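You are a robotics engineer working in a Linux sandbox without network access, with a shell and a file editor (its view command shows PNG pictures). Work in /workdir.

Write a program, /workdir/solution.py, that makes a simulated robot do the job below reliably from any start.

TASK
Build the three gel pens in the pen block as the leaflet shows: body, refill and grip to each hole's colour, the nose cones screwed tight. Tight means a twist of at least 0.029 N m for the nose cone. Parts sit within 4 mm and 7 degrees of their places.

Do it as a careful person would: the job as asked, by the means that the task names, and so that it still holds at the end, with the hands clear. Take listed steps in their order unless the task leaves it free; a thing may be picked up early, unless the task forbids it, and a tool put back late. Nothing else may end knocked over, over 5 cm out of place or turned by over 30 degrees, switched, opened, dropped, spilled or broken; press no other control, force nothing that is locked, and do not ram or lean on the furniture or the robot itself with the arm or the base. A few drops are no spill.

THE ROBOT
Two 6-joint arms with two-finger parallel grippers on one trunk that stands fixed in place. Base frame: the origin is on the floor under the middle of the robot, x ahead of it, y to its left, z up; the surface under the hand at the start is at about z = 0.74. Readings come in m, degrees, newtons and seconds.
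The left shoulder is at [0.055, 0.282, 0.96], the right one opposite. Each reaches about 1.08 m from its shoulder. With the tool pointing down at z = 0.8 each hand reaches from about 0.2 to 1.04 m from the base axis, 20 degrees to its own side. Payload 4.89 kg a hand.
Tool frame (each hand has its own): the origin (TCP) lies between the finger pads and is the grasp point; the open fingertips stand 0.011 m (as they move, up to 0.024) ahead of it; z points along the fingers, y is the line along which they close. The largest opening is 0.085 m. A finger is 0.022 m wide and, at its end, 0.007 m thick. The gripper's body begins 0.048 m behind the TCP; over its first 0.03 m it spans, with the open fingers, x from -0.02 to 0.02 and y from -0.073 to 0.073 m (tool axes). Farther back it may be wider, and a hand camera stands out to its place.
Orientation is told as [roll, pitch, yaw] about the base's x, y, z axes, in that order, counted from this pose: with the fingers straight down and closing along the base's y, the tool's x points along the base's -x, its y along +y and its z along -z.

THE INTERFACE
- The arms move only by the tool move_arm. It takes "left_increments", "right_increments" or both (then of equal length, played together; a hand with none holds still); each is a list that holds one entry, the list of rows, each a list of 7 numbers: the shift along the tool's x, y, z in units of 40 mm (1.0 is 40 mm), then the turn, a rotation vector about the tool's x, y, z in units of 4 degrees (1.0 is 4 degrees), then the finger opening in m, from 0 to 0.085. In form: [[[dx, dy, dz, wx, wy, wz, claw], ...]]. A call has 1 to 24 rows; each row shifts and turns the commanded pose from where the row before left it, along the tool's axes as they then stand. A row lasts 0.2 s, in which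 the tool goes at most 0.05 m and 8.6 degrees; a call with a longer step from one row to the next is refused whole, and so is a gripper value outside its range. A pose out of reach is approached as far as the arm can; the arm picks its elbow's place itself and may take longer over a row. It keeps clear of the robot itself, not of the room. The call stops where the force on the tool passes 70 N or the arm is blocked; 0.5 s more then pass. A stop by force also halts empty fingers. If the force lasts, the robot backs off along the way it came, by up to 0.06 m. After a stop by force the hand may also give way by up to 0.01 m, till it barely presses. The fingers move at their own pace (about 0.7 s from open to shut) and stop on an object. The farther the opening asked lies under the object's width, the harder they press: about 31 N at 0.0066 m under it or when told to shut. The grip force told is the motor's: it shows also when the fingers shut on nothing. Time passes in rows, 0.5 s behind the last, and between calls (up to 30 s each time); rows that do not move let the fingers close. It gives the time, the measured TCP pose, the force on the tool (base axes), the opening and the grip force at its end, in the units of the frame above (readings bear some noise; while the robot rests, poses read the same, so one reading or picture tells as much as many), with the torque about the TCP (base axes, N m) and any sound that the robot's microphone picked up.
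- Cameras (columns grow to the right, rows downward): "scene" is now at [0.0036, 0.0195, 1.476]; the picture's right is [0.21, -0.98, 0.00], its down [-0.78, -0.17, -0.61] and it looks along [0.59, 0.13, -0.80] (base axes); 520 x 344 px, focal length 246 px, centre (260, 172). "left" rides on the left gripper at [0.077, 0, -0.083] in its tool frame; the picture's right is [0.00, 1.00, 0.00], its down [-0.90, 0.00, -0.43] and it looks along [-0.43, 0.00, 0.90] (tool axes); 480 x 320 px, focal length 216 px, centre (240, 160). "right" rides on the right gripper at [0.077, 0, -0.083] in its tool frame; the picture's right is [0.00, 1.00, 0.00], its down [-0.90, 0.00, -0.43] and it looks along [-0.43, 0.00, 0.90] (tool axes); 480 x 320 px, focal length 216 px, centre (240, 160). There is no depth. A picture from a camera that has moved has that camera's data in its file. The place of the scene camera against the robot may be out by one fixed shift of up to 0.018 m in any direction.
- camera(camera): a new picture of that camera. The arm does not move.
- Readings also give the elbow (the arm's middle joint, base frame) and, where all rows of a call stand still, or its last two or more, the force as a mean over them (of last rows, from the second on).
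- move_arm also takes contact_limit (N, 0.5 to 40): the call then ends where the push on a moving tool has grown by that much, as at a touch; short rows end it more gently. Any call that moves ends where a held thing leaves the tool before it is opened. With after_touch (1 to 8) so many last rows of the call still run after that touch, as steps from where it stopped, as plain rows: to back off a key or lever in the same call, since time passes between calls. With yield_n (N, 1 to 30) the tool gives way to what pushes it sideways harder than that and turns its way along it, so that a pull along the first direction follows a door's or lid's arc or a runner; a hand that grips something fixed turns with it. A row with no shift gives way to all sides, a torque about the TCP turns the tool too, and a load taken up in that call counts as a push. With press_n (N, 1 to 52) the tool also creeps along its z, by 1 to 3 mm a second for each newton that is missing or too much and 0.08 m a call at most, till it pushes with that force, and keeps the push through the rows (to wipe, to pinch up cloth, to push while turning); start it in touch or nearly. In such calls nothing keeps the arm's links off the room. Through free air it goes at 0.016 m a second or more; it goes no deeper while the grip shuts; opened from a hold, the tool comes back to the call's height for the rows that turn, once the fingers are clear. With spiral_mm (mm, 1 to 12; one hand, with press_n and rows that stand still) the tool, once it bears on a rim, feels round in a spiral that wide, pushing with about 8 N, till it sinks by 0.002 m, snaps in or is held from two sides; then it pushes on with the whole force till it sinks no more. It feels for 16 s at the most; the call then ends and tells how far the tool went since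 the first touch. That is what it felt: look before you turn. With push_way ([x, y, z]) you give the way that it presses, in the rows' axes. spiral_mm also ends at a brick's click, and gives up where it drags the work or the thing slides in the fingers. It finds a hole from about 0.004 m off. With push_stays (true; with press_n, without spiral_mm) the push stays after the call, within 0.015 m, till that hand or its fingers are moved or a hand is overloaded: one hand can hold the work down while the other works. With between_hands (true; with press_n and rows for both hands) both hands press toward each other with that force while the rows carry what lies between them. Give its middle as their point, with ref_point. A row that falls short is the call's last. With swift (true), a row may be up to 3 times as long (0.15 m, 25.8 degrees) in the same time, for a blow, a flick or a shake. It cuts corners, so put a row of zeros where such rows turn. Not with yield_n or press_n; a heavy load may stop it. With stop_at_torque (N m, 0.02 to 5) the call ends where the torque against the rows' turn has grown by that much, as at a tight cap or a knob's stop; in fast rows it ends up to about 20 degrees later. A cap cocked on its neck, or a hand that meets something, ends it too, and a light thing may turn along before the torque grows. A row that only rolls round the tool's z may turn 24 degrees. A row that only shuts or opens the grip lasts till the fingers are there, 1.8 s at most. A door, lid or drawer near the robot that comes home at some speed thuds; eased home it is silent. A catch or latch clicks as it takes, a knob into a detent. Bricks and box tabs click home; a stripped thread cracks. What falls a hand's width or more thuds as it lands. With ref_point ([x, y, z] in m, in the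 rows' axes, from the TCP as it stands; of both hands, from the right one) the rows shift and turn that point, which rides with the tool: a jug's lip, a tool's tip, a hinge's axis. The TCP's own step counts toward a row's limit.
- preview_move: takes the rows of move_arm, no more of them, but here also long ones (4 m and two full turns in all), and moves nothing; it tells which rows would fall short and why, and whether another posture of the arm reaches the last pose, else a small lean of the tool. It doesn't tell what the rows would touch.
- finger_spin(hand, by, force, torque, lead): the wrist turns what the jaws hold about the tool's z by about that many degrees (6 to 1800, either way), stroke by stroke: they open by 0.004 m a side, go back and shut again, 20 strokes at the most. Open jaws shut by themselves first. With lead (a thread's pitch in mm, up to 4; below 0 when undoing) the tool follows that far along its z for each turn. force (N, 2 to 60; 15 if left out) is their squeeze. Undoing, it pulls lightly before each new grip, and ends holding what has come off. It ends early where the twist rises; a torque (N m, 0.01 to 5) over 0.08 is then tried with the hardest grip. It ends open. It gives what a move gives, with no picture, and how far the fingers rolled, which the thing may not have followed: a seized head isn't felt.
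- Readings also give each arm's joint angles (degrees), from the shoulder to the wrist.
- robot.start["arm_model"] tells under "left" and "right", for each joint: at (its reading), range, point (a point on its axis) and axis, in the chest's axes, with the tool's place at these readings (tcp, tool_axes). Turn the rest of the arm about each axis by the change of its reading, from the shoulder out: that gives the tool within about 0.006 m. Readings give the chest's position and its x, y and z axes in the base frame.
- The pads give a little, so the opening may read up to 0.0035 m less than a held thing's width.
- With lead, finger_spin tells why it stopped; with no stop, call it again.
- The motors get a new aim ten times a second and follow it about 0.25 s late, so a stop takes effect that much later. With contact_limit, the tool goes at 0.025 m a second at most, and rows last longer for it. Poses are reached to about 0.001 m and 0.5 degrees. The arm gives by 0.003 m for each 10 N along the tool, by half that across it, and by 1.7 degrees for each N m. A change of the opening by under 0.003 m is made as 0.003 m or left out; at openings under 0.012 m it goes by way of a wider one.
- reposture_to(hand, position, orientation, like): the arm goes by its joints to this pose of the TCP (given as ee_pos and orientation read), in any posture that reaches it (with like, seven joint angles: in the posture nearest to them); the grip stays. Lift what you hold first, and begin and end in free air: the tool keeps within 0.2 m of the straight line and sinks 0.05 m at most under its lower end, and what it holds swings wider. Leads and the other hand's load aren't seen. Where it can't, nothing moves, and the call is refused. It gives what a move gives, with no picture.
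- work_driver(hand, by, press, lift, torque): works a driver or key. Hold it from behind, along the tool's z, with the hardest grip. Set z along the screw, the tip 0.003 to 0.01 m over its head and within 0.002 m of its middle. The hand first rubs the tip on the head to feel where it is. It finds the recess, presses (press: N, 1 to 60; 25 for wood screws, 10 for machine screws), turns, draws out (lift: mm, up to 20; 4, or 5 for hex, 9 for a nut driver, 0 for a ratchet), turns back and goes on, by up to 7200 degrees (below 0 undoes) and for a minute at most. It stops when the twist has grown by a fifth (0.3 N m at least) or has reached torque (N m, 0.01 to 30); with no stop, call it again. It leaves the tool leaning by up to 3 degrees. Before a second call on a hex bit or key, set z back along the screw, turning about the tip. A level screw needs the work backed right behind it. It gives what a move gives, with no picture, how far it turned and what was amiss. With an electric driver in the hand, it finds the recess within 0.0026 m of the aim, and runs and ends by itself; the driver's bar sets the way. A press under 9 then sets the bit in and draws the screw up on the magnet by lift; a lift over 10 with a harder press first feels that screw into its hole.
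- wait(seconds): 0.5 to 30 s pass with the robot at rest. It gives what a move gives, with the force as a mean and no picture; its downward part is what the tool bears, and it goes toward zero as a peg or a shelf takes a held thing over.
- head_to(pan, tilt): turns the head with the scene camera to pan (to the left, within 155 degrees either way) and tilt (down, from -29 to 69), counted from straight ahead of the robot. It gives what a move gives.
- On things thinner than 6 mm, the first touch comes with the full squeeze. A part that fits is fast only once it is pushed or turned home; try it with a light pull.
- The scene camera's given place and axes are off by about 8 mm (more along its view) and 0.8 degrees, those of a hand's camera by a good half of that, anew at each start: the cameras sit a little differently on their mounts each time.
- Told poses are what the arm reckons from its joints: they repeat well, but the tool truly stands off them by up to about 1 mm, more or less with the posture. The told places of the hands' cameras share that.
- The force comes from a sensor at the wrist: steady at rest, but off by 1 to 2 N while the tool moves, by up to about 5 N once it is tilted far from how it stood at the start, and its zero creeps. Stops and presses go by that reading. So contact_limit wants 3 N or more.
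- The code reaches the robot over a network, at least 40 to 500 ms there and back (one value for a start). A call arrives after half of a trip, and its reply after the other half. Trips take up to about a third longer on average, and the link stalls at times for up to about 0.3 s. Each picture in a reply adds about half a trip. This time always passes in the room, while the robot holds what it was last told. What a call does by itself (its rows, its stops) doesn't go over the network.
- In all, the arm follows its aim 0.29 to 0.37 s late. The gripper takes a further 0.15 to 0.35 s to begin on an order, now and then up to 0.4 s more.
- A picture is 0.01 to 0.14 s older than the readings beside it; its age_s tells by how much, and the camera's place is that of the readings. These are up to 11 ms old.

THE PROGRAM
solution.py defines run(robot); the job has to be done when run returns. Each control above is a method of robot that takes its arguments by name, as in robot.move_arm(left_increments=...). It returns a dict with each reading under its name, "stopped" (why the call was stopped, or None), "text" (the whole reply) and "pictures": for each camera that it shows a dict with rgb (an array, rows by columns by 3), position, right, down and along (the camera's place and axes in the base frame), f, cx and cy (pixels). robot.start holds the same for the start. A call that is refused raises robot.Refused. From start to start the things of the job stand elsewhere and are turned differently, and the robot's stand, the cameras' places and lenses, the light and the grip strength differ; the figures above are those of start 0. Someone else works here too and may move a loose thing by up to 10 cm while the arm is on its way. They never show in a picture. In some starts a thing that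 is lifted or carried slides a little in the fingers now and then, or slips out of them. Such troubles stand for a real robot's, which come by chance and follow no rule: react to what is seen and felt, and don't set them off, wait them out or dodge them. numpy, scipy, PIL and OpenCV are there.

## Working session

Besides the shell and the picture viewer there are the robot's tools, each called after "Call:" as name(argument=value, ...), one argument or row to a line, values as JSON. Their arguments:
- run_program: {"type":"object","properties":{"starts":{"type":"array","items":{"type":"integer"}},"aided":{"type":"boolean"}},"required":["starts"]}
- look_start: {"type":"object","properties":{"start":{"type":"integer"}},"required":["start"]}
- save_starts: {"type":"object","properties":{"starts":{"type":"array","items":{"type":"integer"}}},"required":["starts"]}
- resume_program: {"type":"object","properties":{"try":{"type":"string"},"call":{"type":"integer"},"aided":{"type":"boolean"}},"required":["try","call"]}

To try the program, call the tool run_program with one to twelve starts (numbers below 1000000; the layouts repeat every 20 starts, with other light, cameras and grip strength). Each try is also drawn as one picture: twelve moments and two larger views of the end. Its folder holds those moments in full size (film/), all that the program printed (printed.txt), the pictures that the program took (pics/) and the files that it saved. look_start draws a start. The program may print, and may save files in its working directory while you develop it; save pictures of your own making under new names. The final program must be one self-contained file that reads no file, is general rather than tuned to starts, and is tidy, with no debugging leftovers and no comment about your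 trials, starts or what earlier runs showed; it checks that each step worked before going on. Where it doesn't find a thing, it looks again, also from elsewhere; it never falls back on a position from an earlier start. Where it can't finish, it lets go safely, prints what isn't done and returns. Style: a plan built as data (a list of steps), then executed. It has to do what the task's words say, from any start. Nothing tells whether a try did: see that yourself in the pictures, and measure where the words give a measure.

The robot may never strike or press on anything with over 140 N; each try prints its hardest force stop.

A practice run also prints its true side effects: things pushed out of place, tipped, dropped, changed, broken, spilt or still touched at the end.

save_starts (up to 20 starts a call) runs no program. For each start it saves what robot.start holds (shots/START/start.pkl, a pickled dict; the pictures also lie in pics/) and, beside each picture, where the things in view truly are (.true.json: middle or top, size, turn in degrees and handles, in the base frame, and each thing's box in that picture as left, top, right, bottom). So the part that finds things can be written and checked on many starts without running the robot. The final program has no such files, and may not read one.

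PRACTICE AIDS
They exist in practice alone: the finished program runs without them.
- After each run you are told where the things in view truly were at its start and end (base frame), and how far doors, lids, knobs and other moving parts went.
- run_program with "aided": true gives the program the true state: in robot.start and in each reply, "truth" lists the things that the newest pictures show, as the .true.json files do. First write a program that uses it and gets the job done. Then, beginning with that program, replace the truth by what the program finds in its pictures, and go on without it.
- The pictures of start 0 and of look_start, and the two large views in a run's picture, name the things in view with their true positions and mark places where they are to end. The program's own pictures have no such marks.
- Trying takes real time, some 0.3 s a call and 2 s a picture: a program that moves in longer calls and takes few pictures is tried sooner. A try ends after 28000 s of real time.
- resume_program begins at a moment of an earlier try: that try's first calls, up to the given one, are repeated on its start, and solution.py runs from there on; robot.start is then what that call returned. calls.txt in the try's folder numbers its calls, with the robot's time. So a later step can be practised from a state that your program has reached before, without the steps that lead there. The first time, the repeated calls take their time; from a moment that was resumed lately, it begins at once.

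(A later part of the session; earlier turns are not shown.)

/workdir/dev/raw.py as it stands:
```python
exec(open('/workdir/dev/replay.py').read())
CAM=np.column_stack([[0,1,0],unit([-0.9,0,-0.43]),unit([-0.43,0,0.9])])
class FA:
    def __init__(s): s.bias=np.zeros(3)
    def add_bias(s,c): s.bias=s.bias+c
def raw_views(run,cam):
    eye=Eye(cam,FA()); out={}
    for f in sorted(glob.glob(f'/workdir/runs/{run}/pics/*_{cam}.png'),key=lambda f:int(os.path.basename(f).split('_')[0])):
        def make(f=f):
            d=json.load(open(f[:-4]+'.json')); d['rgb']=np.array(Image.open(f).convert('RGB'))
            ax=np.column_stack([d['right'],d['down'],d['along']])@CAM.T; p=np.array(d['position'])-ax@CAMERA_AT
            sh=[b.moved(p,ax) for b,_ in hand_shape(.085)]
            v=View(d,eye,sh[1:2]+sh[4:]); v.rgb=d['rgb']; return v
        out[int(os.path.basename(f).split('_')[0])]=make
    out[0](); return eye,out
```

```bash
cd /workdir; cat src/p3_view.py; cat dev/t_cal.py
```

```text
# ---------------------------------------------------------------- pictures

COLOURS = ("pink", "teal", "purple")
HUES = {"pink": (22, 22, 0.22), "purple": (66, 22, 0.22), "teal": (176, 24, 0.25),
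        "wood": (-68, 36, 0.14), "mat": (-140, 42, 0.10)}
MAT_TINT = np.array([-0.09, -0.08])


def sample(image, pixels):
    """The image at fractional pixel places; not a number outside it."""
    flat = pixels.reshape(-1, 2).astype(np.float32) - 0.5
    padded = np.vstack([flat, np.zeros((-len(flat) % 256, 2), np.float32)]).reshape(-1, 256, 2)
    found = cv2.remap(image, padded, None, cv2.INTER_LINEAR, borderMode=cv2.BORDER_CONSTANT, borderValue=(np.nan,) * 4)
    return found.reshape(-1, *image.shape[2:])[:len(flat)].reshape(*pixels.shape[:-1], *image.shape[2:])


def blur(image, sigma):
    return cv2.GaussianBlur(np.float32(image), (0, 0), sigma)


def ramp(value, low, high):
    return np.clip((value - low) / (high - low), 0, 1)


def lattice(xs, ys, z):
    return np.array([[x, y, z] for x in xs for y in ys], float)


def circle(count):
    angles = np.linspace(0, 2 * np.pi, count, endpoint=False)
    return np.column_stack([np.cos(angles), np.sin(angles), np.zeros(count)])


class Eye:
    """A camera: how it is off on its mount, and what grey looks like in it."""

    def __init__(self, name, arm=None):
        self.name, self.arm, self.lens, self.grey = name, arm, np.zeros(6), None


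class View:
    """A picture with its camera. In its maps, what the robot hides is not a number."""

    def __init__(self, picture, eye, robot_boxes=()):
        self.eye = eye
        self.told = np.array(picture["position"], float)
        self.told_axes = Rotation.from_matrix(
            np.column_stack([picture["right"], picture["down"], picture["along"]])).as_matrix()
        self.focal, self.middle = float(picture["f"]), np.array([picture["cx"], picture["cy"]], float)
        self.settle()
        rgb = np.asarray(picture["rgb"])
        self.size = rgb.shape[:2]
        self.blind = np.where(self.cover(robot_boxes, 3), np.nan, 0).astype(np.float32)
        tone = np.log(blur(rgb, 0.6) + 25)
        smooth = np.log(blur(rgb, 0.9) + 12)
        tint = smooth[..., [0, 2]] - smooth[..., 1:2] + self.blind[..., None]
        if eye.grey is None:
            table = lattice(np.arange(0.35, 0.7, 0.01), np.arange(-0.4, 0.5, 0.01), TABLE)
            eye.grey = np.nanmedian(sample(np.ascontiguousarray(tint), self.project(table)), 0) - MAT_TINT
        self.tint = np.float32(tint - eye.grey)
        self.maps = {"tone": tone + self.blind[..., None], "light": tone.mean(2) + self.blind,
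                     "yellow": self.tint[..., 0] / 2 - self.tint[..., 1], "odd": self.blind}
        strength = np.hypot(self.tint[..., 0], self.tint[..., 1])
        hue = np.degrees(np.arctan2(self.tint[..., 1], self.tint[..., 0]))
        for name, (middle, width, full) in HUES.items():
            off = np.abs((hue - middle + 180) % 360 - 180)
            self.maps[name] = np.float32(ramp(strength, full / 4, full) * ramp(off, width + 4, width - 8))
        self.maps["vivid"] = sum(self.maps[name] for name in COLOURS)

    def settle(self, lens=None):
        """Puts the camera where it truly sits on its mount."""
        bias = np.zeros(3) if self.eye.arm is None else self.eye.arm.bias
        lens = self.eye.lens if lens is None else lens
        self.position, self.axes = self.told - bias + self.told_axes @ lens[:3], self.told_axes @ turn(lens[3:])

    def project(self, points):
        local = (points - self.position) @ self.axes
        return self.middle + self.focal * local[..., :2] / np.maximum(local[..., 2:], 0.01)

    def at(self, name, points):
        return sample(self.maps[name], self.project(points))

    def cover(self, boxes, margin=0):
        """The pixels that the boxes take up."""
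        mask = np.zeros(self.size, np.uint8)
        for box in boxes:
            corners = box.corners()
            if ((corners - self.position) @ self.axes[:, 2]).max() > 0.01:
                cv2.fillConvexPoly(mask, cv2.convexHull(np.int32(8 * (self.project(corners) - 0.5))), 1, shift=3)
        return cv2.dilate(mask, np.ones((2 * margin + 1,) * 2, np.uint8)) > 0

    def mark_odd(self, plates, clutter):
        """Maps what differs from the bare mat or plate around it."""
        tops = [replace(box, centre=box.centre + box.half[2] * UP, half=box.half * (1, 1, 0)) for box in plates]
        ground = np.uint8(1 + self.cover(plates) + self.cover(tops)) * ~self.cover(clutter) * ~np.isnan(self.blind)
        looks = np.nan_to_num(np.dstack([0.55 * self.maps["light"], self.tint]))
        reach = 0.011 * self.focal / (self.position[2] - TABLE)
        odd = np.full(self.size, np.nan, np.float32)
        for label in (1, 2, 3):
            inside = cv2.erode(np.uint8(ground == label), np.ones((4, 4), np.uint8), anchor=(2, 2)) > 0
            inside = cv2.erode(np.uint8(inside), np.ones((2, 2), np.uint8), anchor=(0, 0)) > 0
            weight = np.float32(inside)
            for _ in range(3):
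                small = cv2.resize(np.dstack([looks * weight[..., None], weight]), None, fx=0.25, fy=0.25,
                                   interpolation=cv2.INTER_AREA)
                usual = cv2.resize(blur(small, reach / 4), self.size[::-1])
                off = np.linalg.norm(looks - usual[..., :3] / (usual[..., 3:] + 1e-6), axis=2)
                weight = np.float32(inside / (1 + (off / 0.05) ** 4))
            odd[inside] = ramp(off, 0.025, 0.11)[inside]
        self.maps["odd"] = odd


# ---------------------------------------------------------------- the things that stand on the table

BLOCK_TOP, RING_RADIUS, HOLE_PITCH = 0.7811, 0.01763, 0.055
PLATE_TOP, ROW_PITCH = 0.75, 0.045
ROW = np.array([-ROW_PITCH, 0, ROW_PITCH])
LEAFLET_LEAN, LEAFLET_HALF = np.array([0.134, 0, 0.265]), 0.21


class Stand:
    """A thing that stands flat on the table, with its pose as x, y and yaw in radians."""
    half, top, yaws = None, PLATE_TOP, range(0, 360, 12)
    least, sure = 1.2, 2.0
    rim_cues = (("mat", 1.0), ("light", 1.0))

    def __init__(self):
        self.pose = None
        self.seen_close = False     # whether a hand's camera has ever measured it
        self.found = False          # whether the last look for it succeeded

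    def local_boxes(self):
        return [slab((-self.half[0], -self.half[1], TABLE), (*self.half, self.top))]

    def boxes(self):
        return [box.moved(at_height(self.pose, 0), turn(self.pose[2] * UP)) for box in self.local_boxes()]

    def place(self, local, poses=None):
        poses = self.pose if poses is None else poses
        return local @ np.swapaxes(turn(poses[..., 2:] * UP), -1, -2) + (poses * (1, 1, 0))[..., None, :]

    def middle(self):
        return at_height(self.pose, self.top)

    def cues(self, margin):
        """Rows of a map, points where it is high, points where it is low, and a weight."""
        raise NotImplementedError

    def score(self, views, poses, margin):
        total = np.zeros(len(poses))
        pairs = [(name, self.place(high, poses), self.place(low, poses), weight)
                 for name, high, low, weight in self.cues(margin)]
        if self.half is not None:
            out = np.repeat(np.round(circle(4)), 8, 0)
            edge = (out + np.cross(UP, out) * np.tile(np.linspace(-0.85, 0.85, 8), 4)[:, None]) * (*self.half, 0)
            outer, inner = self.place(edge + margin * out, poses), self.place(edge - margin * out, poses)
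        for view in views:
            rim = []
            if self.half is not None:
                facing = ((view.position - outer) * (outer - inner)).sum(-1, keepdims=True) > 0
                level = np.where(facing, TABLE, self.top) * UP
                rim = [(name, outer + level, inner + level, weight) for name, weight in self.rim_cues]
            for name, high, low, weight in pairs + rim:
                step = np.nan_to_num(view.at(name, high) - view.at(name, low))
                total += weight * np.tanh(step * (3 if name == "light" else 1)).mean(1)
        return total / len(views)

    def search(self, views, middle, reach):
        """Tries the likely yaws at each spot within reach that is not bare mat. Gives the best pose and its score."""
        steps = np.arange(-reach, reach + 0.001, 0.012)
        spots = lattice(middle[0] + steps, middle[1] + steps, self.top + 0.005)
        around = spots[:, None] + 0.025 * circle(6)
        bare = np.mean([np.nan_to_num(view.at("mat", around), nan=0.8).mean(1) for view in views], 0)
        spots = spots[(bare < max(0.7, bare.min() + 0.01)) & (spots[:, 0] > 0.3)]
        yaws = np.degrees(self.pose[2]) + np.arange(-48, 49, 12) if self.seen_close else self.yaws
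        poses = np.array([[x, y, np.radians(yaw)] for x, y, _ in spots for yaw in yaws])
        chunks = np.array_split(poses, len(poses) // 2000 + 1)
        scores = np.concatenate([self.score(views, chunk, 0.009) for chunk in chunks])
        starts = []
        for _ in range(1 if self.seen_close else 3):
            starts.append(poses[np.argmax(scores)])
            scores[(np.abs(poses - starts[-1]) < (0.02, 0.02, 0.5)).all(1)] = -np.inf
        if np.ptp(yaws) > 180:
            starts.append(starts[0] + (0, 0, np.pi))
        return max((self.refined(views, start) for start in starts), key=lambda fit: fit[1])

    def refined(self, views, pose):
        """The best pose near the given one, and its score."""
        first = pose
        for margin in (0.007, 0.003):
            pose, score = climb(lambda x: self.score(views, x, margin) - 50 * ((x - first)[:, :2] ** 2).sum(1), pose,
                                (margin / 2, margin / 2, margin * 8), rounds=7, crowd=60)
        return pose, score


def dot_cue(name, spots, margin, radius, drop):
    """Small things that stand out from the plate around them."""
    ring = circle(4) @ yawed(45)
    high = spots[:, None] + ring * max(radius - margin, 0)
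    low = spots[:, None] + ring * (radius + margin + drop / 2) - drop * UP
    return name, high.reshape(-1, 3), low.reshape(-1, 3), 1.0


class Block(Stand):
    name, least, sure = "pen block", 0.65, 1.0
    half, top, yaws = (0.086, 0.0385), BLOCK_TOP, range(0, 180, 12)
    rim_cues = (("mat", 0.5), ("wood", -0.5))
    spots = lattice((-HOLE_PITCH, 0, HOLE_PITCH), (0,), BLOCK_TOP)

    def cues(self, margin):
        inner = (self.spots[:, None] + circle(12) * max(RING_RADIUS - margin, 0.012)).reshape(-1, 3)
        outer = (self.spots[:, None] + circle(12) * (RING_RADIUS + margin)).reshape(-1, 3)
        return [("vivid", inner, outer, 1.0), ("wood", outer, inner, 1.0)]

    def marks(self, hole):
        """Flat boxes over what could be taken for a part: the ring round one hole, and the three holes."""
        return [Box(spot, yawed(np.degrees(self.pose[2]) + yaw), np.array([1, 1, 0]) * (0.0155 if i == hole else 0.006))
                for i, spot in enumerate(self.place(self.spots)) for yaw in (0, 45)]

    def holes(self, views):
        """Which hole has which colour."""
        rings = self.place((self.spots[:, None] + circle(12) * 0.013).reshape(-1, 3)).reshape(3, -1, 3)
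        shares = {name: sum(np.nan_to_num(view.at(name, rings)).sum(1) for view in views) for name in COLOURS}
        order = max(permutations(COLOURS), key=lambda names: sum(shares[name][i] for i, name in enumerate(names)))
        return {name: i for i, name in enumerate(order)}

    def offset(self, view):
        """How many pixels the rings lie off their expected places in a picture."""
        shifts = lattice(np.arange(-40, 41, 2), np.arange(-40, 41, 2), 0)[:, None, :2]
        total = 0
        for name, high, low, _ in self.cues(0.004):
            high, low = (sample(view.maps[name], view.project(self.place(points)) + shifts) for points in (high, low))
            total += np.nan_to_num(high - low).sum(1)
        return shifts[np.argmax(total), 0]

    def fit_rings(self, views, calibrate=False):
        """Fits the pose to the rings' edges, and with `calibrate` the camera's mount too.

        Tells how much of the rings' edges lies where it should in the picture that fits worst."""
        outline = (self.spots[:, None] + circle(48) * RING_RADIUS).reshape(-1, 3)
        eye = views[0].eye
        first = np.concatenate([self.pose, [0.0], eye.lens] if calibrate else [self.pose, [0.0]])
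        leeway = np.array([1, 1, 1, 0.02 if calibrate else 0.0003] + [0.004] * 3 + [0.008] * 3)[:len(first)]

        def pixels(view, x):
            view.settle(x[4:] if calibrate else None)
            return view.project(self.place(outline, x[:3]) + x[3] * UP).reshape(3, -1, 2)

        def misfit(x):
            rows = [((pixels(view, x) - edge) * out).sum(-1)[good] for view, (edge, out, good) in zip(views, seen)]
            return np.concatenate(rows + [2 * (x - first) / leeway])

        x = first
        for reach in (7, 5, 3) if calibrate else (4, 3):
            steps, seen = np.arange(-reach, reach + 0.1, 0.25), []
            for view in views:
                ring = pixels(view, x) + (self.offset(view) if calibrate and x is first else 0)
                out = unit((np.roll(ring, -1, 1) - np.roll(ring, 1, 1))[..., ::-1] * (1, -1))
                out *= np.sign((out * (ring - ring.mean(1, keepdims=True))).sum(-1, keepdims=True))
                line, across = ring[..., None, :] + out[..., None, :] * steps[:, None], out[..., None, :]
                yellow = view.maps["yellow"]
                rise = np.nan_to_num(sample(yellow, line + across) - sample(yellow, line - across))
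                weight = np.maximum(rise - 0.6 * rise.max(-1, keepdims=True), 0) + 1e-9
                edge = ring + out * (weight @ steps / weight.sum(-1))[..., None]
                seen.append((edge, out, (rise.max(-1) > 0.07) & (sample(view.maps["wood"], edge + 3 * out) > 0.2)))
            x = optimize.least_squares(misfit, x, loss="soft_l1", f_scale=0.5, x_scale=0.002).x
        shares = []
        for view, (edge, out, good) in zip(views, seen):
            ring = pixels(view, x)
            shown = ~np.isnan(sample(view.blind, ring))
            fitting = good & (np.abs(((ring - edge) * out).sum(-1)) < 0.8)
            shares.append((fitting.sum() + 3) / (0.7 * good.sum() + 0.3 * shown.sum() + 3))
        self.pose = x[:3]
        if calibrate:
            eye.lens = x[4:]
            eye.arm.add_bias(x[3] * UP)
        for view in views:
            view.settle()
        return min(shares)


class Board(Stand):
    name, half = "parts board", (0.075, 0.0675)
    pegs = np.vstack([lattice(ROW, (-0.048,), 0.762), lattice(ROW, (0.0,), 0.767)])
    sockets = lattice(ROW, (0.049,), 0.753)

    def local_boxes(self):
        boxes = super().local_boxes() + [slab((-0.0685, 0.036, PLATE_TOP), (0.0685, 0.062, 0.78))]
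        for peg in self.pegs:
            boxes += [rod(at_height(peg, PLATE_TOP), at_height(peg, PLATE_TOP + 0.002), 0.0064),
                      rod(at_height(peg, PLATE_TOP), peg - 0.003 * UP, 0.0046)]
        return boxes

    def cues(self, margin):
        xs = np.linspace(-0.06, 0.06, 8)
        return [dot_cue("light", self.pegs * (1, 1, 0) + 0.756 * UP, margin, 0.006, 0.002),
                ("light", lattice(xs, (0.04, 0.058), 0.78), lattice(xs, (0.015, -0.024), PLATE_TOP), 1.0),
                ("mat", lattice(xs, (0.062 + margin,), 0.78), lattice(xs, (0.062 - margin,), 0.78), 0.5)]


class Rest(Stand):
    name, least, sure = "pen rest", 0.9, 1.3
    half = (0.08, 0.0675)
    posts = lattice((-0.047, 0.022), np.concatenate([ROW - 0.009, ROW + 0.009]), 0.764)
    cradles = lattice((0.0,), ROW, 0.766)

    def local_boxes(self):
        return super().local_boxes() + [slab((x - 0.005, y - 0.013, PLATE_TOP), (x + 0.005, y + 0.013, 0.764))
                                        for x in (-0.047, 0.022) for y in ROW]

    def cues(self, margin):
        xs, lanes = np.linspace(-0.04, 0.015, 5), (-0.0225, 0.0225, 0.0225)
        return [("vivid", lattice(xs, ROW, 0.766), lattice(xs, lanes, 0.755), 1.0),
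                ("light", lattice((0.045, 0.06), ROW, 0.766), lattice((0.045, 0.06), lanes, 0.755), 0.7),
                ("light", self.posts, self.posts + (0.006 + margin, 0, -0.006), 0.3)]


class Leaflet(Stand):
    """Its pose is the middle of its foot; it leans back along its x."""
    name, least, sure = "leaflet", 0.8, 0.0
    top, yaws = TABLE, range(-48, 49, 6)

    def local_boxes(self):
        sheet = rod(TABLE * UP, TABLE * UP + LEAFLET_LEAN, 0.004 if self.seen_close else 0.025)
        return [replace(sheet, half=sheet.half + (0, LEAFLET_HALF + 0.008, 0)),
                slab((0.1, -LEAFLET_HALF, TABLE), (0.2, LEAFLET_HALF, 0.9)),
                slab((-0.003, -LEAFLET_HALF - 0.018, TABLE), (0.21, LEAFLET_HALF + 0.018, TABLE + 0.004))]

    def cues(self, margin):
        foot, slope = lattice((0,), np.linspace(-0.2, 0.2, 20), TABLE), unit(LEAFLET_LEAN) * margin
        sides = np.array([(0, y, TABLE) + share * LEAFLET_LEAN for y in (-LEAFLET_HALF, LEAFLET_HALF)
                          for share in np.linspace(0.05, 0.95, 10)])
        out, before = np.sign(sides) * (0, margin, 0), foot - (margin, 0, 0)
        return [("mat", before, foot + slope, 1.0), ("light", foot + slope, before, 1.0),
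                ("light", sides - out, sides + out, 1.0),
                ("light", foot + LEAFLET_LEAN - slope, foot + LEAFLET_LEAN + slope, 0.3)]
exec(open('/workdir/dev/raw.py').read())
import re
rng=np.random.default_rng(1)
def calls(run): return [l.split()[-1] for l in open(f'/workdir/runs/{run}/calls.txt')]
TRUE={100:(.488,.163,-112),101:(.545,.144,-125),102:(.529,.193,117),103:(.587,.152,-175),104:(.584,.187,-178),105:(.535,.168,132),106:(.59,.144,76),107:(.647,.173,48),108:(.61,.132,-131),109:(.607,.14,-168)}
for s in map(int,sys.argv[1:]):
  run=f'032_start{s}'; o=[]
  for cam in ('left','right'):
    eye,mk=raw_views(run,cam); vs=[m() for n,m in list(mk.items())[1:9]]; told=[(v.told,v.told_axes) for v in vs]; ref=None
    for k in range(5):
        d=unit(rng.normal(size=3))*(0,.008,.012,.016,.02)[k]; r=unit(rng.normal(size=3))*np.radians((0,.8,1.2,1.6,2)[k])
        eye.lens=np.zeros(6); eye.arm.bias=np.zeros(3)
        for v,(p,a) in zip(vs,told): v.told,v.told_axes=p+a@d,a@turn(r); v.settle()
        b=Block(); b.seen_close=False; t=np.array(TRUE[s]); 
        b.pose,sc=b.search(vs[:1],t,.12); b.pose=b.refined(vs,b.pose)[0]
        f=b.fit_rings(vs,calibrate=True); ref=b.pose if ref is None else ref
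        o.append(f'{f:.2f}/{flat_dist(b.pose,t)*1000:.1f}')
    o.append('|')
  print(s,*o,flush=True)
```

```bash
cd /workdir; sed -n 1,330p src/p6_builder.py
```

```text
# ---------------------------------------------------------------- the work

CALIBRATION_PLACES = ((0, -0.1), (0.35, -0.25), (-0.35, -0.3), (0, 0.1), (-0.4, -0.05), (0.4, -0.05), (0, -0.35))
SCREW_OPENING = 0.022
TWIST = 0.075       # N m at the wrist, well over the 0.029 that counts as tight
THREAD_DEGREES = 1080


class Builder:
    """The robot's skills for this job. Each one raises Trouble where what it sees or feels is amiss."""

    def __init__(self, robot):
        self.robot, self.bench = robot, Bench()
        self.left, self.right = Arm(robot, "left"), Arm(robot, "right")
        self.eyes = {arm: Eye(arm.name, arm) for arm in (self.left, self.right)}
        self.holding = None
        self.last_seen = {}
        self.failed_grasps = []
        self.rolled = dict.fromkeys(COLOURS, 0.0)

    # ---- moving and looking

    def other(self, arm):
        return self.right if arm is self.left else self.left

    def nearer(self, point):
        return self.left if point[1] > 0.12 else self.right

    def held(self, arm):
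        return arm.load.moved(arm.position, arm.axes)

    def obstacles(self, arm, but=None):
        other = self.other(arm)
        return self.bench.boxes(but) + other.shape() + (self.held(other).boxes() if other.load else [])

    def travel(self, arm, position, axes, boxes=None):
        """Goes to a pose round all that is known. Tells whether there was a way."""
        boxes = self.obstacles(arm) if boxes is None else boxes
        legs = arm.route(position, axes, boxes, 0.018) or arm.route(position, axes, boxes, 0.008)
        for leg in legs or ():
            stopped = arm.follow(*leg)
            self.check_load(arm)
            if stopped == OUT_OF_REACH:
                return False
            if stopped:
                raise Trouble(f"the {arm.name} arm was stopped on its way: {stopped}")
        return legs is not None

    def go(self, arm, position, axes):
        """Goes to a pose, if need be after the other arm has made way."""
        if not self.travel(arm, position, axes):
            self.park(self.other(arm))
            if not self.travel(arm, position, axes):
                raise Trouble(f"there is no clear way for the {arm.name} arm")

    def park(self, arm):
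        if dist(arm.aim, arm.home()[0]) > 0.01 and arm.load is None and not self.travel(arm, *arm.home()):
            arm.line(arm.aim + 0.03 * UP, speed=0.025, contact_limit=6)
            self.travel(arm, *arm.home())

    def check_load(self, arm):
        if arm.load is not None and arm.is_empty():
            name, self.last_seen[arm.load.kind], arm.load = arm.load.kind.name, arm.position, None
            raise Trouble(f"the {name} slipped out of the {arm.name} hand")

    def view(self, arm, picture=None):
        picture = picture or self.robot.camera(camera=arm.name)["pictures"][arm.name]
        shape = arm.shape()
        return View(picture, self.eyes[arm], shape[1:2] + shape[4:-6])

    def look(self, arm, marks, count, distance, slant=(0, 45), places=((0, -0.2),)):
        """Takes pictures of some points from as many different sides."""
        if arm.claw < WIDE:
            self.open_wide(arm)
        marks = marks if np.ndim(marks) == 2 else marks + np.vstack([0.007 * circle(4), 0.004 * UP])
        blockers = self.bench.blockers() + self.other(arm).shape()
        views, used = [], []
        for place in (places * count)[:count]:
            for stretch in (1, 1.25, 1.6):
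                positions, axes, sights, costs = viewpoints(
                    arm, marks, distance * stretch, place, slant, self.obstacles(arm), blockers)
                if len(costs) > 8:
                    break
            if not len(costs):
                continue
            costs = costs + 0.06 * np.abs(arm.chain.inverse(positions, axes)[0] - arm.q).sum(1)
            for sight in used:
                costs = costs + 1.5 * ramp(np.degrees(np.arccos(np.clip(sights @ sight, -1, 1))), 55, 0) ** 2
            for best in np.argsort(costs)[:4]:
                if self.travel(arm, positions[best], axes[best]):
                    used.append(sights[best])
                    views.append(self.view(arm))
                    break
        if len(views) < min(count, 2):
            raise Trouble(f"the {arm.name} camera finds no place to look from")
        return views

    def open_wide(self, arm):
        if arm.load is not None:
            self.put_aside(arm)
        if arm.room(arm.aim[None], arm.aim_axes[None], WIDE, self.obstacles(arm))[0][0] < 0.004:
            if not self.travel(arm, arm.aim + 0.08 * UP, arm.aim_axes):
                self.park(arm)
        arm.set_claw(WIDE)

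    # ---- finding things

    def lay_out(self):
        """Finds the stands in the head's picture, with the arms out of the way."""
        for arm in (self.left, self.right):
            if self.eyes[arm].grey is None:
                self.view(arm, self.robot.start["pictures"][arm.name])
            if not self.travel(arm, *arm.home(), ROOM + self.other(arm).shape()):
                raise Trouble("the arms cannot get out of the way")
        pan, tilt = self.robot.start["head pan, tilt"]
        for aside in (0, 20, -20):
            if aside:
                self.robot.head_to(pan=pan + aside, tilt=tilt - 5)
            picture = self.robot.camera(camera="scene")["pictures"]["scene"]
            if self.bench.lay_out(View(picture, Eye("scene"), self.left.shape() + self.right.shape())):
                return
        raise Trouble("the stands are not all in view")

    def calibrate(self, side):
        """Finds how a hand's camera sits from the rings on the block. The left arm's readings set the frame."""
        arm, bench = getattr(self, side), self.bench
        block, before = bench.block, bench.block.pose
        views = self.look(arm, block.middle(), 1, 0.3, slant=(0, 25))
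        pose, score = block.search(views, before, 0.12)
        if score < block.least:
            raise Trouble("the block is not where it was")
        block.pose, block.seen_close = pose, True
        views += self.look(arm, block.place(block.spots), 7, 0.22, slant=(10, 50), places=CALIBRATION_PLACES)
        block.pose = block.refined(views, block.pose)[0]
        if block.fit_rings(views, calibrate=True) < 0.55 or len(views) < 5:
            self.eyes[arm].lens = np.zeros(6)
            arm.add_bias(-arm.bias)
            raise Trouble("the pictures of the block do not agree")
        if arm is self.left:
            bench.holes = block.holes(views)
        else:
            shift = at_height(block.pose - before, 0) * (flat_dist(block.pose, before) < 0.004)
            arm.add_bias(shift)
            block.pose = block.pose - shift
            bench.leaflet.pose, bench.leaflet.seen_close = bench.leaflet.refined(views, bench.leaflet.pose)[0], True
        self.park(arm)

    def survey(self, middle, reach=0.17, distance=0.29):
        """Looks over a piece of the table and takes in the stands and the parts there."""
        arm = self.nearer(middle)
        self.park(self.other(arm))
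        views = self.look(arm, at_height(middle, PLATE_TOP), 5, distance, slant=(0, 38))
        self.follow_stands(views, middle, reach)
        self.bench.scan(views, middle, reach)

    def follow_stands(self, views, middle, reach):
        """Refits the stands round a spot. Tells which of them have been moved."""
        bench = self.bench
        near = [stand for stand in (bench.board, bench.rest, bench.block)
                if flat_dist(stand.pose, middle) < min(reach + 0.08, 0.14)]
        return [stand for stand in near if bench.follow(stand, views) > 0.008]

    def take_stock(self, name):
        """Looks over one stand and the parts on and round it."""
        stand = getattr(self.bench, name)
        self.survey(stand.middle(), 0.17 if name == "board" else 0.09)
        self.park(self.nearer(stand.pose))

    def candidates(self, kind, colour):
        """The known loose parts that would do, those with the most room and the fewest failed grasps first."""
        def drawback(part):
            failures = sum(flat_dist(position, part.centre) < 0.02 for position, _ in self.failed_grasps)
            return 0.03 * failures - clearance(part.balls()[None] + (0, 0, 0.006, 0), self.bench.boxes(part)[1:])[0]

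        fitting = [part for part in self.bench.loose if part.kind is kind and part.colour in (colour, None)]
        return sorted(fitting, key=drawback)

    def search(self, kind, colour):
        """Looks for a part where it was, round the stands, then all over. Tells whether it turned up."""
        bench = self.bench
        home = bench.rest if kind is BODY else bench.board
        places = [(self.last_seen[kind], 0.17)] if kind in self.last_seen else []
        places += [(home.middle(), 0.17), (bench.block.middle(), 0.17)]
        places += [(spot, 0.07) for spot in bench.board.place(lattice((-0.045, 0.045), (0.08,), TABLE))]
        places += [(spot, 0.17) for spot in lattice((0.42, 0.62), (0.05, -0.17, 0.27, -0.39, 0.49), TABLE)]
        for middle, reach in places:
            self.survey(middle, reach, 0.29 if reach > 0.1 else 0.22)
            if self.candidates(kind, colour):
                return True
        return False

    def locate(self, kind, colour):
        """Finds a part and measures it from close by."""
        for _ in range(4):
            if not self.candidates(kind, colour) and not self.search(kind, colour):
                raise Lost(f"no {kind.name} is to be found")
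            known = self.candidates(kind, colour)[0]
            arm, middle = self.nearer(known.centre), known.centre
            self.last_seen[kind] = middle
            self.park(self.other(arm))
            slant = (25, 60) if kind is REFILL and known.tilt() < 45 else (0, 48)
            views = self.look(arm, middle, 6 if kind is CONE else 3, 0.2, slant)
            for stand in self.follow_stands(views, middle, 0.04):
                self.survey(stand.middle())
                break
            else:
                self.bench.scan(views, middle, 0.04)
                for part in self.candidates(kind, colour):
                    if dist(part.centre, middle) < 0.012:
                        return part
        raise Trouble(f"the {kind.name} keeps escaping a close look")

    # ---- picking up and putting down

    def untried(self, grasps):
        """The grasps, with those marked down that are like one that has failed."""
        for grasp, (position, axes) in product(grasps, self.failed_grasps):
            if dist(grasp.position, position) < 0.006 and np.abs(np.diag(grasp.axes.T @ axes))[1:].min() > 0.95:
                grasp.merit -= 0.8
        return grasps

    def team_for(self, part, colour):
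        """The best arm and grasp with which a part can go straight onto its pen, and their merit, or None."""
        by_lean, best = {}, None
        for grasp in sorted(self.untried(pen_grasps(part)), key=lambda grasp: -grasp.merit):
            by_lean.setdefault(tuple(np.round(grasp.load.axis, 2)), []).append(grasp)
        first = self.nearer(part.centre)
        for arm in (first, self.other(first)):
            other = self.other(arm)
            holds = self.holds_for(other, colour, part)
            boxes = self.bench.boxes(part) + other.parked_shape()
            for grasps in by_lean.values():
                grasp = best_grasp(arm, grasps, boxes, 0.0004, best[2] if best else -np.inf)
                team = grasp and self.seating(arm, grasp.load, colour, holds, part)
                if team and (best is None or grasp.merit + min(team.merit - 1, 0) > best[2]):
                    best = arm, grasp, grasp.merit + min(team.merit - 1, 0)
            if best is not None and best[2] > part.kind.good_grasp:
                break
        return best

    def pick(self, arm, part, grasp, least_opening):
        """Takes a part and lifts it clear."""
        self.park(self.other(arm))
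        top = part.centre[2] + abs(part.axis[2]) * part.kind.half
        lift = max(0.04, top - grasp.position[2] + 0.04) * UP
        arm.set_claw(grasp.opening)
        self.failed_grasps.append((grasp.position, grasp.axes))
        self.go(arm, grasp.position + lift, grasp.axes)
        beyond = 0.004 * part.lies_flat() * UP      # beside a thin thing the fingertips feel for the ground
        stopped = (arm.line(grasp.position + 0.012 * UP, speed=0.02, contact_limit=4)
                   or arm.line(grasp.position - beyond, speed=0.008, contact_limit=4))
        if stopped and arm.position[2] > grasp.position[2] + 0.002:
            arm.line(arm.aim + lift, speed=0.04)
            raise Trouble(f"the fingers met something on the way to the {part.kind.name}")
        if stopped:
            arm.line(arm.aim + (0.0006 if part.lies_flat() else 0.001) * UP)
        arm.set_claw(part.kind.claw)
        arm.least_opening = least_opening
        if arm.is_empty():
            arm.set_claw(grasp.opening)
            arm.line(arm.aim + lift, speed=0.04)
            raise Trouble(f"the fingers closed beside the {part.kind.name}")
        self.bench.forget(part)
        off = arm.axes.T @ (grasp.position - arm.position) * (1, 0, 1)
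        arm.load = replace(grasp.load, centre=grasp.load.centre + off)
        for _ in range(3):
            arm.line(arm.aim + (0.055 if part.kind is REFILL else 0.04) * UP, speed=0.03)
            self.check_load(arm)
            if clearance(self.held(arm).balls()[None], self.bench.boxes())[0] > 0.006:
                break
        self.failed_grasps.pop()

    def put_aside(self, arm):
        """Lays what the arm holds on the bare table, if possible so that it can go onto its pen from there."""
        bench, load, kind = self.bench, arm.load, arm.load.kind
        colour = load.colour or next(colour for colour in COLOURS if kind not in bench.built[colour])
        boxes = self.obstacles(arm)
        room = clearance(np.column_stack([bench.bare, np.zeros(len(bench.bare))])[:, None], boxes[1:], 0.12)
        wish = np.array([0.46, np.clip(arm.position[1], -0.1, 0.3), TABLE])
        spots = []
        for spot in bench.bare[np.argsort(np.linalg.norm(bench.bare - wish, axis=1) - 3 * room)[:60]]:
            if all(dist(spot, other) > 0.07 for other in spots):
                spots.append(spot)
        places = list(resting_places(arm, spots[:4], boxes))

        def serves(place):
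            pose = rested(kind, load.moved(*place).pose()[None], kind.lying_tilt, [])[0]
            team = self.team_for(Part(kind, load.colour, pose[:3], pose[3:]), colour)
            return team is not None and team[2] > kind.good_grasp

        for position, axes in chain(filter(serves, places[:14]), places[::3]):
            if self.travel(arm, position + 0.03 * UP, axes):
                return self.set_down(arm, position)
        raise Trouble(f"there is no place to put the {kind.name} down")

    def set_down(self, arm, position):
        """Lowers a part till it touches, and leaves it there."""
        if (arm.line(position + 0.008 * UP, speed=0.02, contact_limit=4)
                or arm.line(position, speed=0.008, contact_limit=3)):
            arm.line(arm.aim + 0.001 * UP)
        part, arm.load = self.held(arm), None
        self.bench.loose.append(replace(part, leaning=False))
        arm.set_claw(max(arm.opening, 2 * max(part.kind.radii)) + 0.012)
        arm.line(arm.aim + 0.05 * UP, speed=0.04)

    def fetch(self, kind, colour):
        """Gets a part into a hand, by way of the bare table where it leans or is hemmed in."""
        for moves in range(4):
            part = self.locate(kind, colour)
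            team = None if part.leaning and kind is CONE and moves < 2 else self.team_for(part, colour)
            in_the_open = clearance(part.balls()[None], self.bench.boxes(part)[1:])[0] > 0.04
            if team and (team[2] > kind.good_grasp or moves > 1 or (in_the_open and moves)):
                self.pick(team[0], part, team[1], kind.least_opening)
                return team[0]
            self.move_aside(part, any_grasps(part), self.bench.boxes(part))
        raise Trouble(f"the {kind.name} does not come to lie well")

    def move_aside(self, part, grasps, boxes):
        """Takes a part in the best of these grasps and lays it on the bare table."""
        grasps, first = self.untried(grasps), self.nearer(part.centre)
        for arm in (first, self.other(first)):
            grasp = best_grasp(arm, grasps, boxes + self.other(arm).parked_shape(), -0.002)
            if grasp:
                self.pick(arm, part, grasp, min(part.kind.least_opening, part.kind.claw + 0.003))
                return self.put_aside(arm)
        raise Trouble(f"the {part.kind.name} cannot be reached")

    # ---- at the block
```

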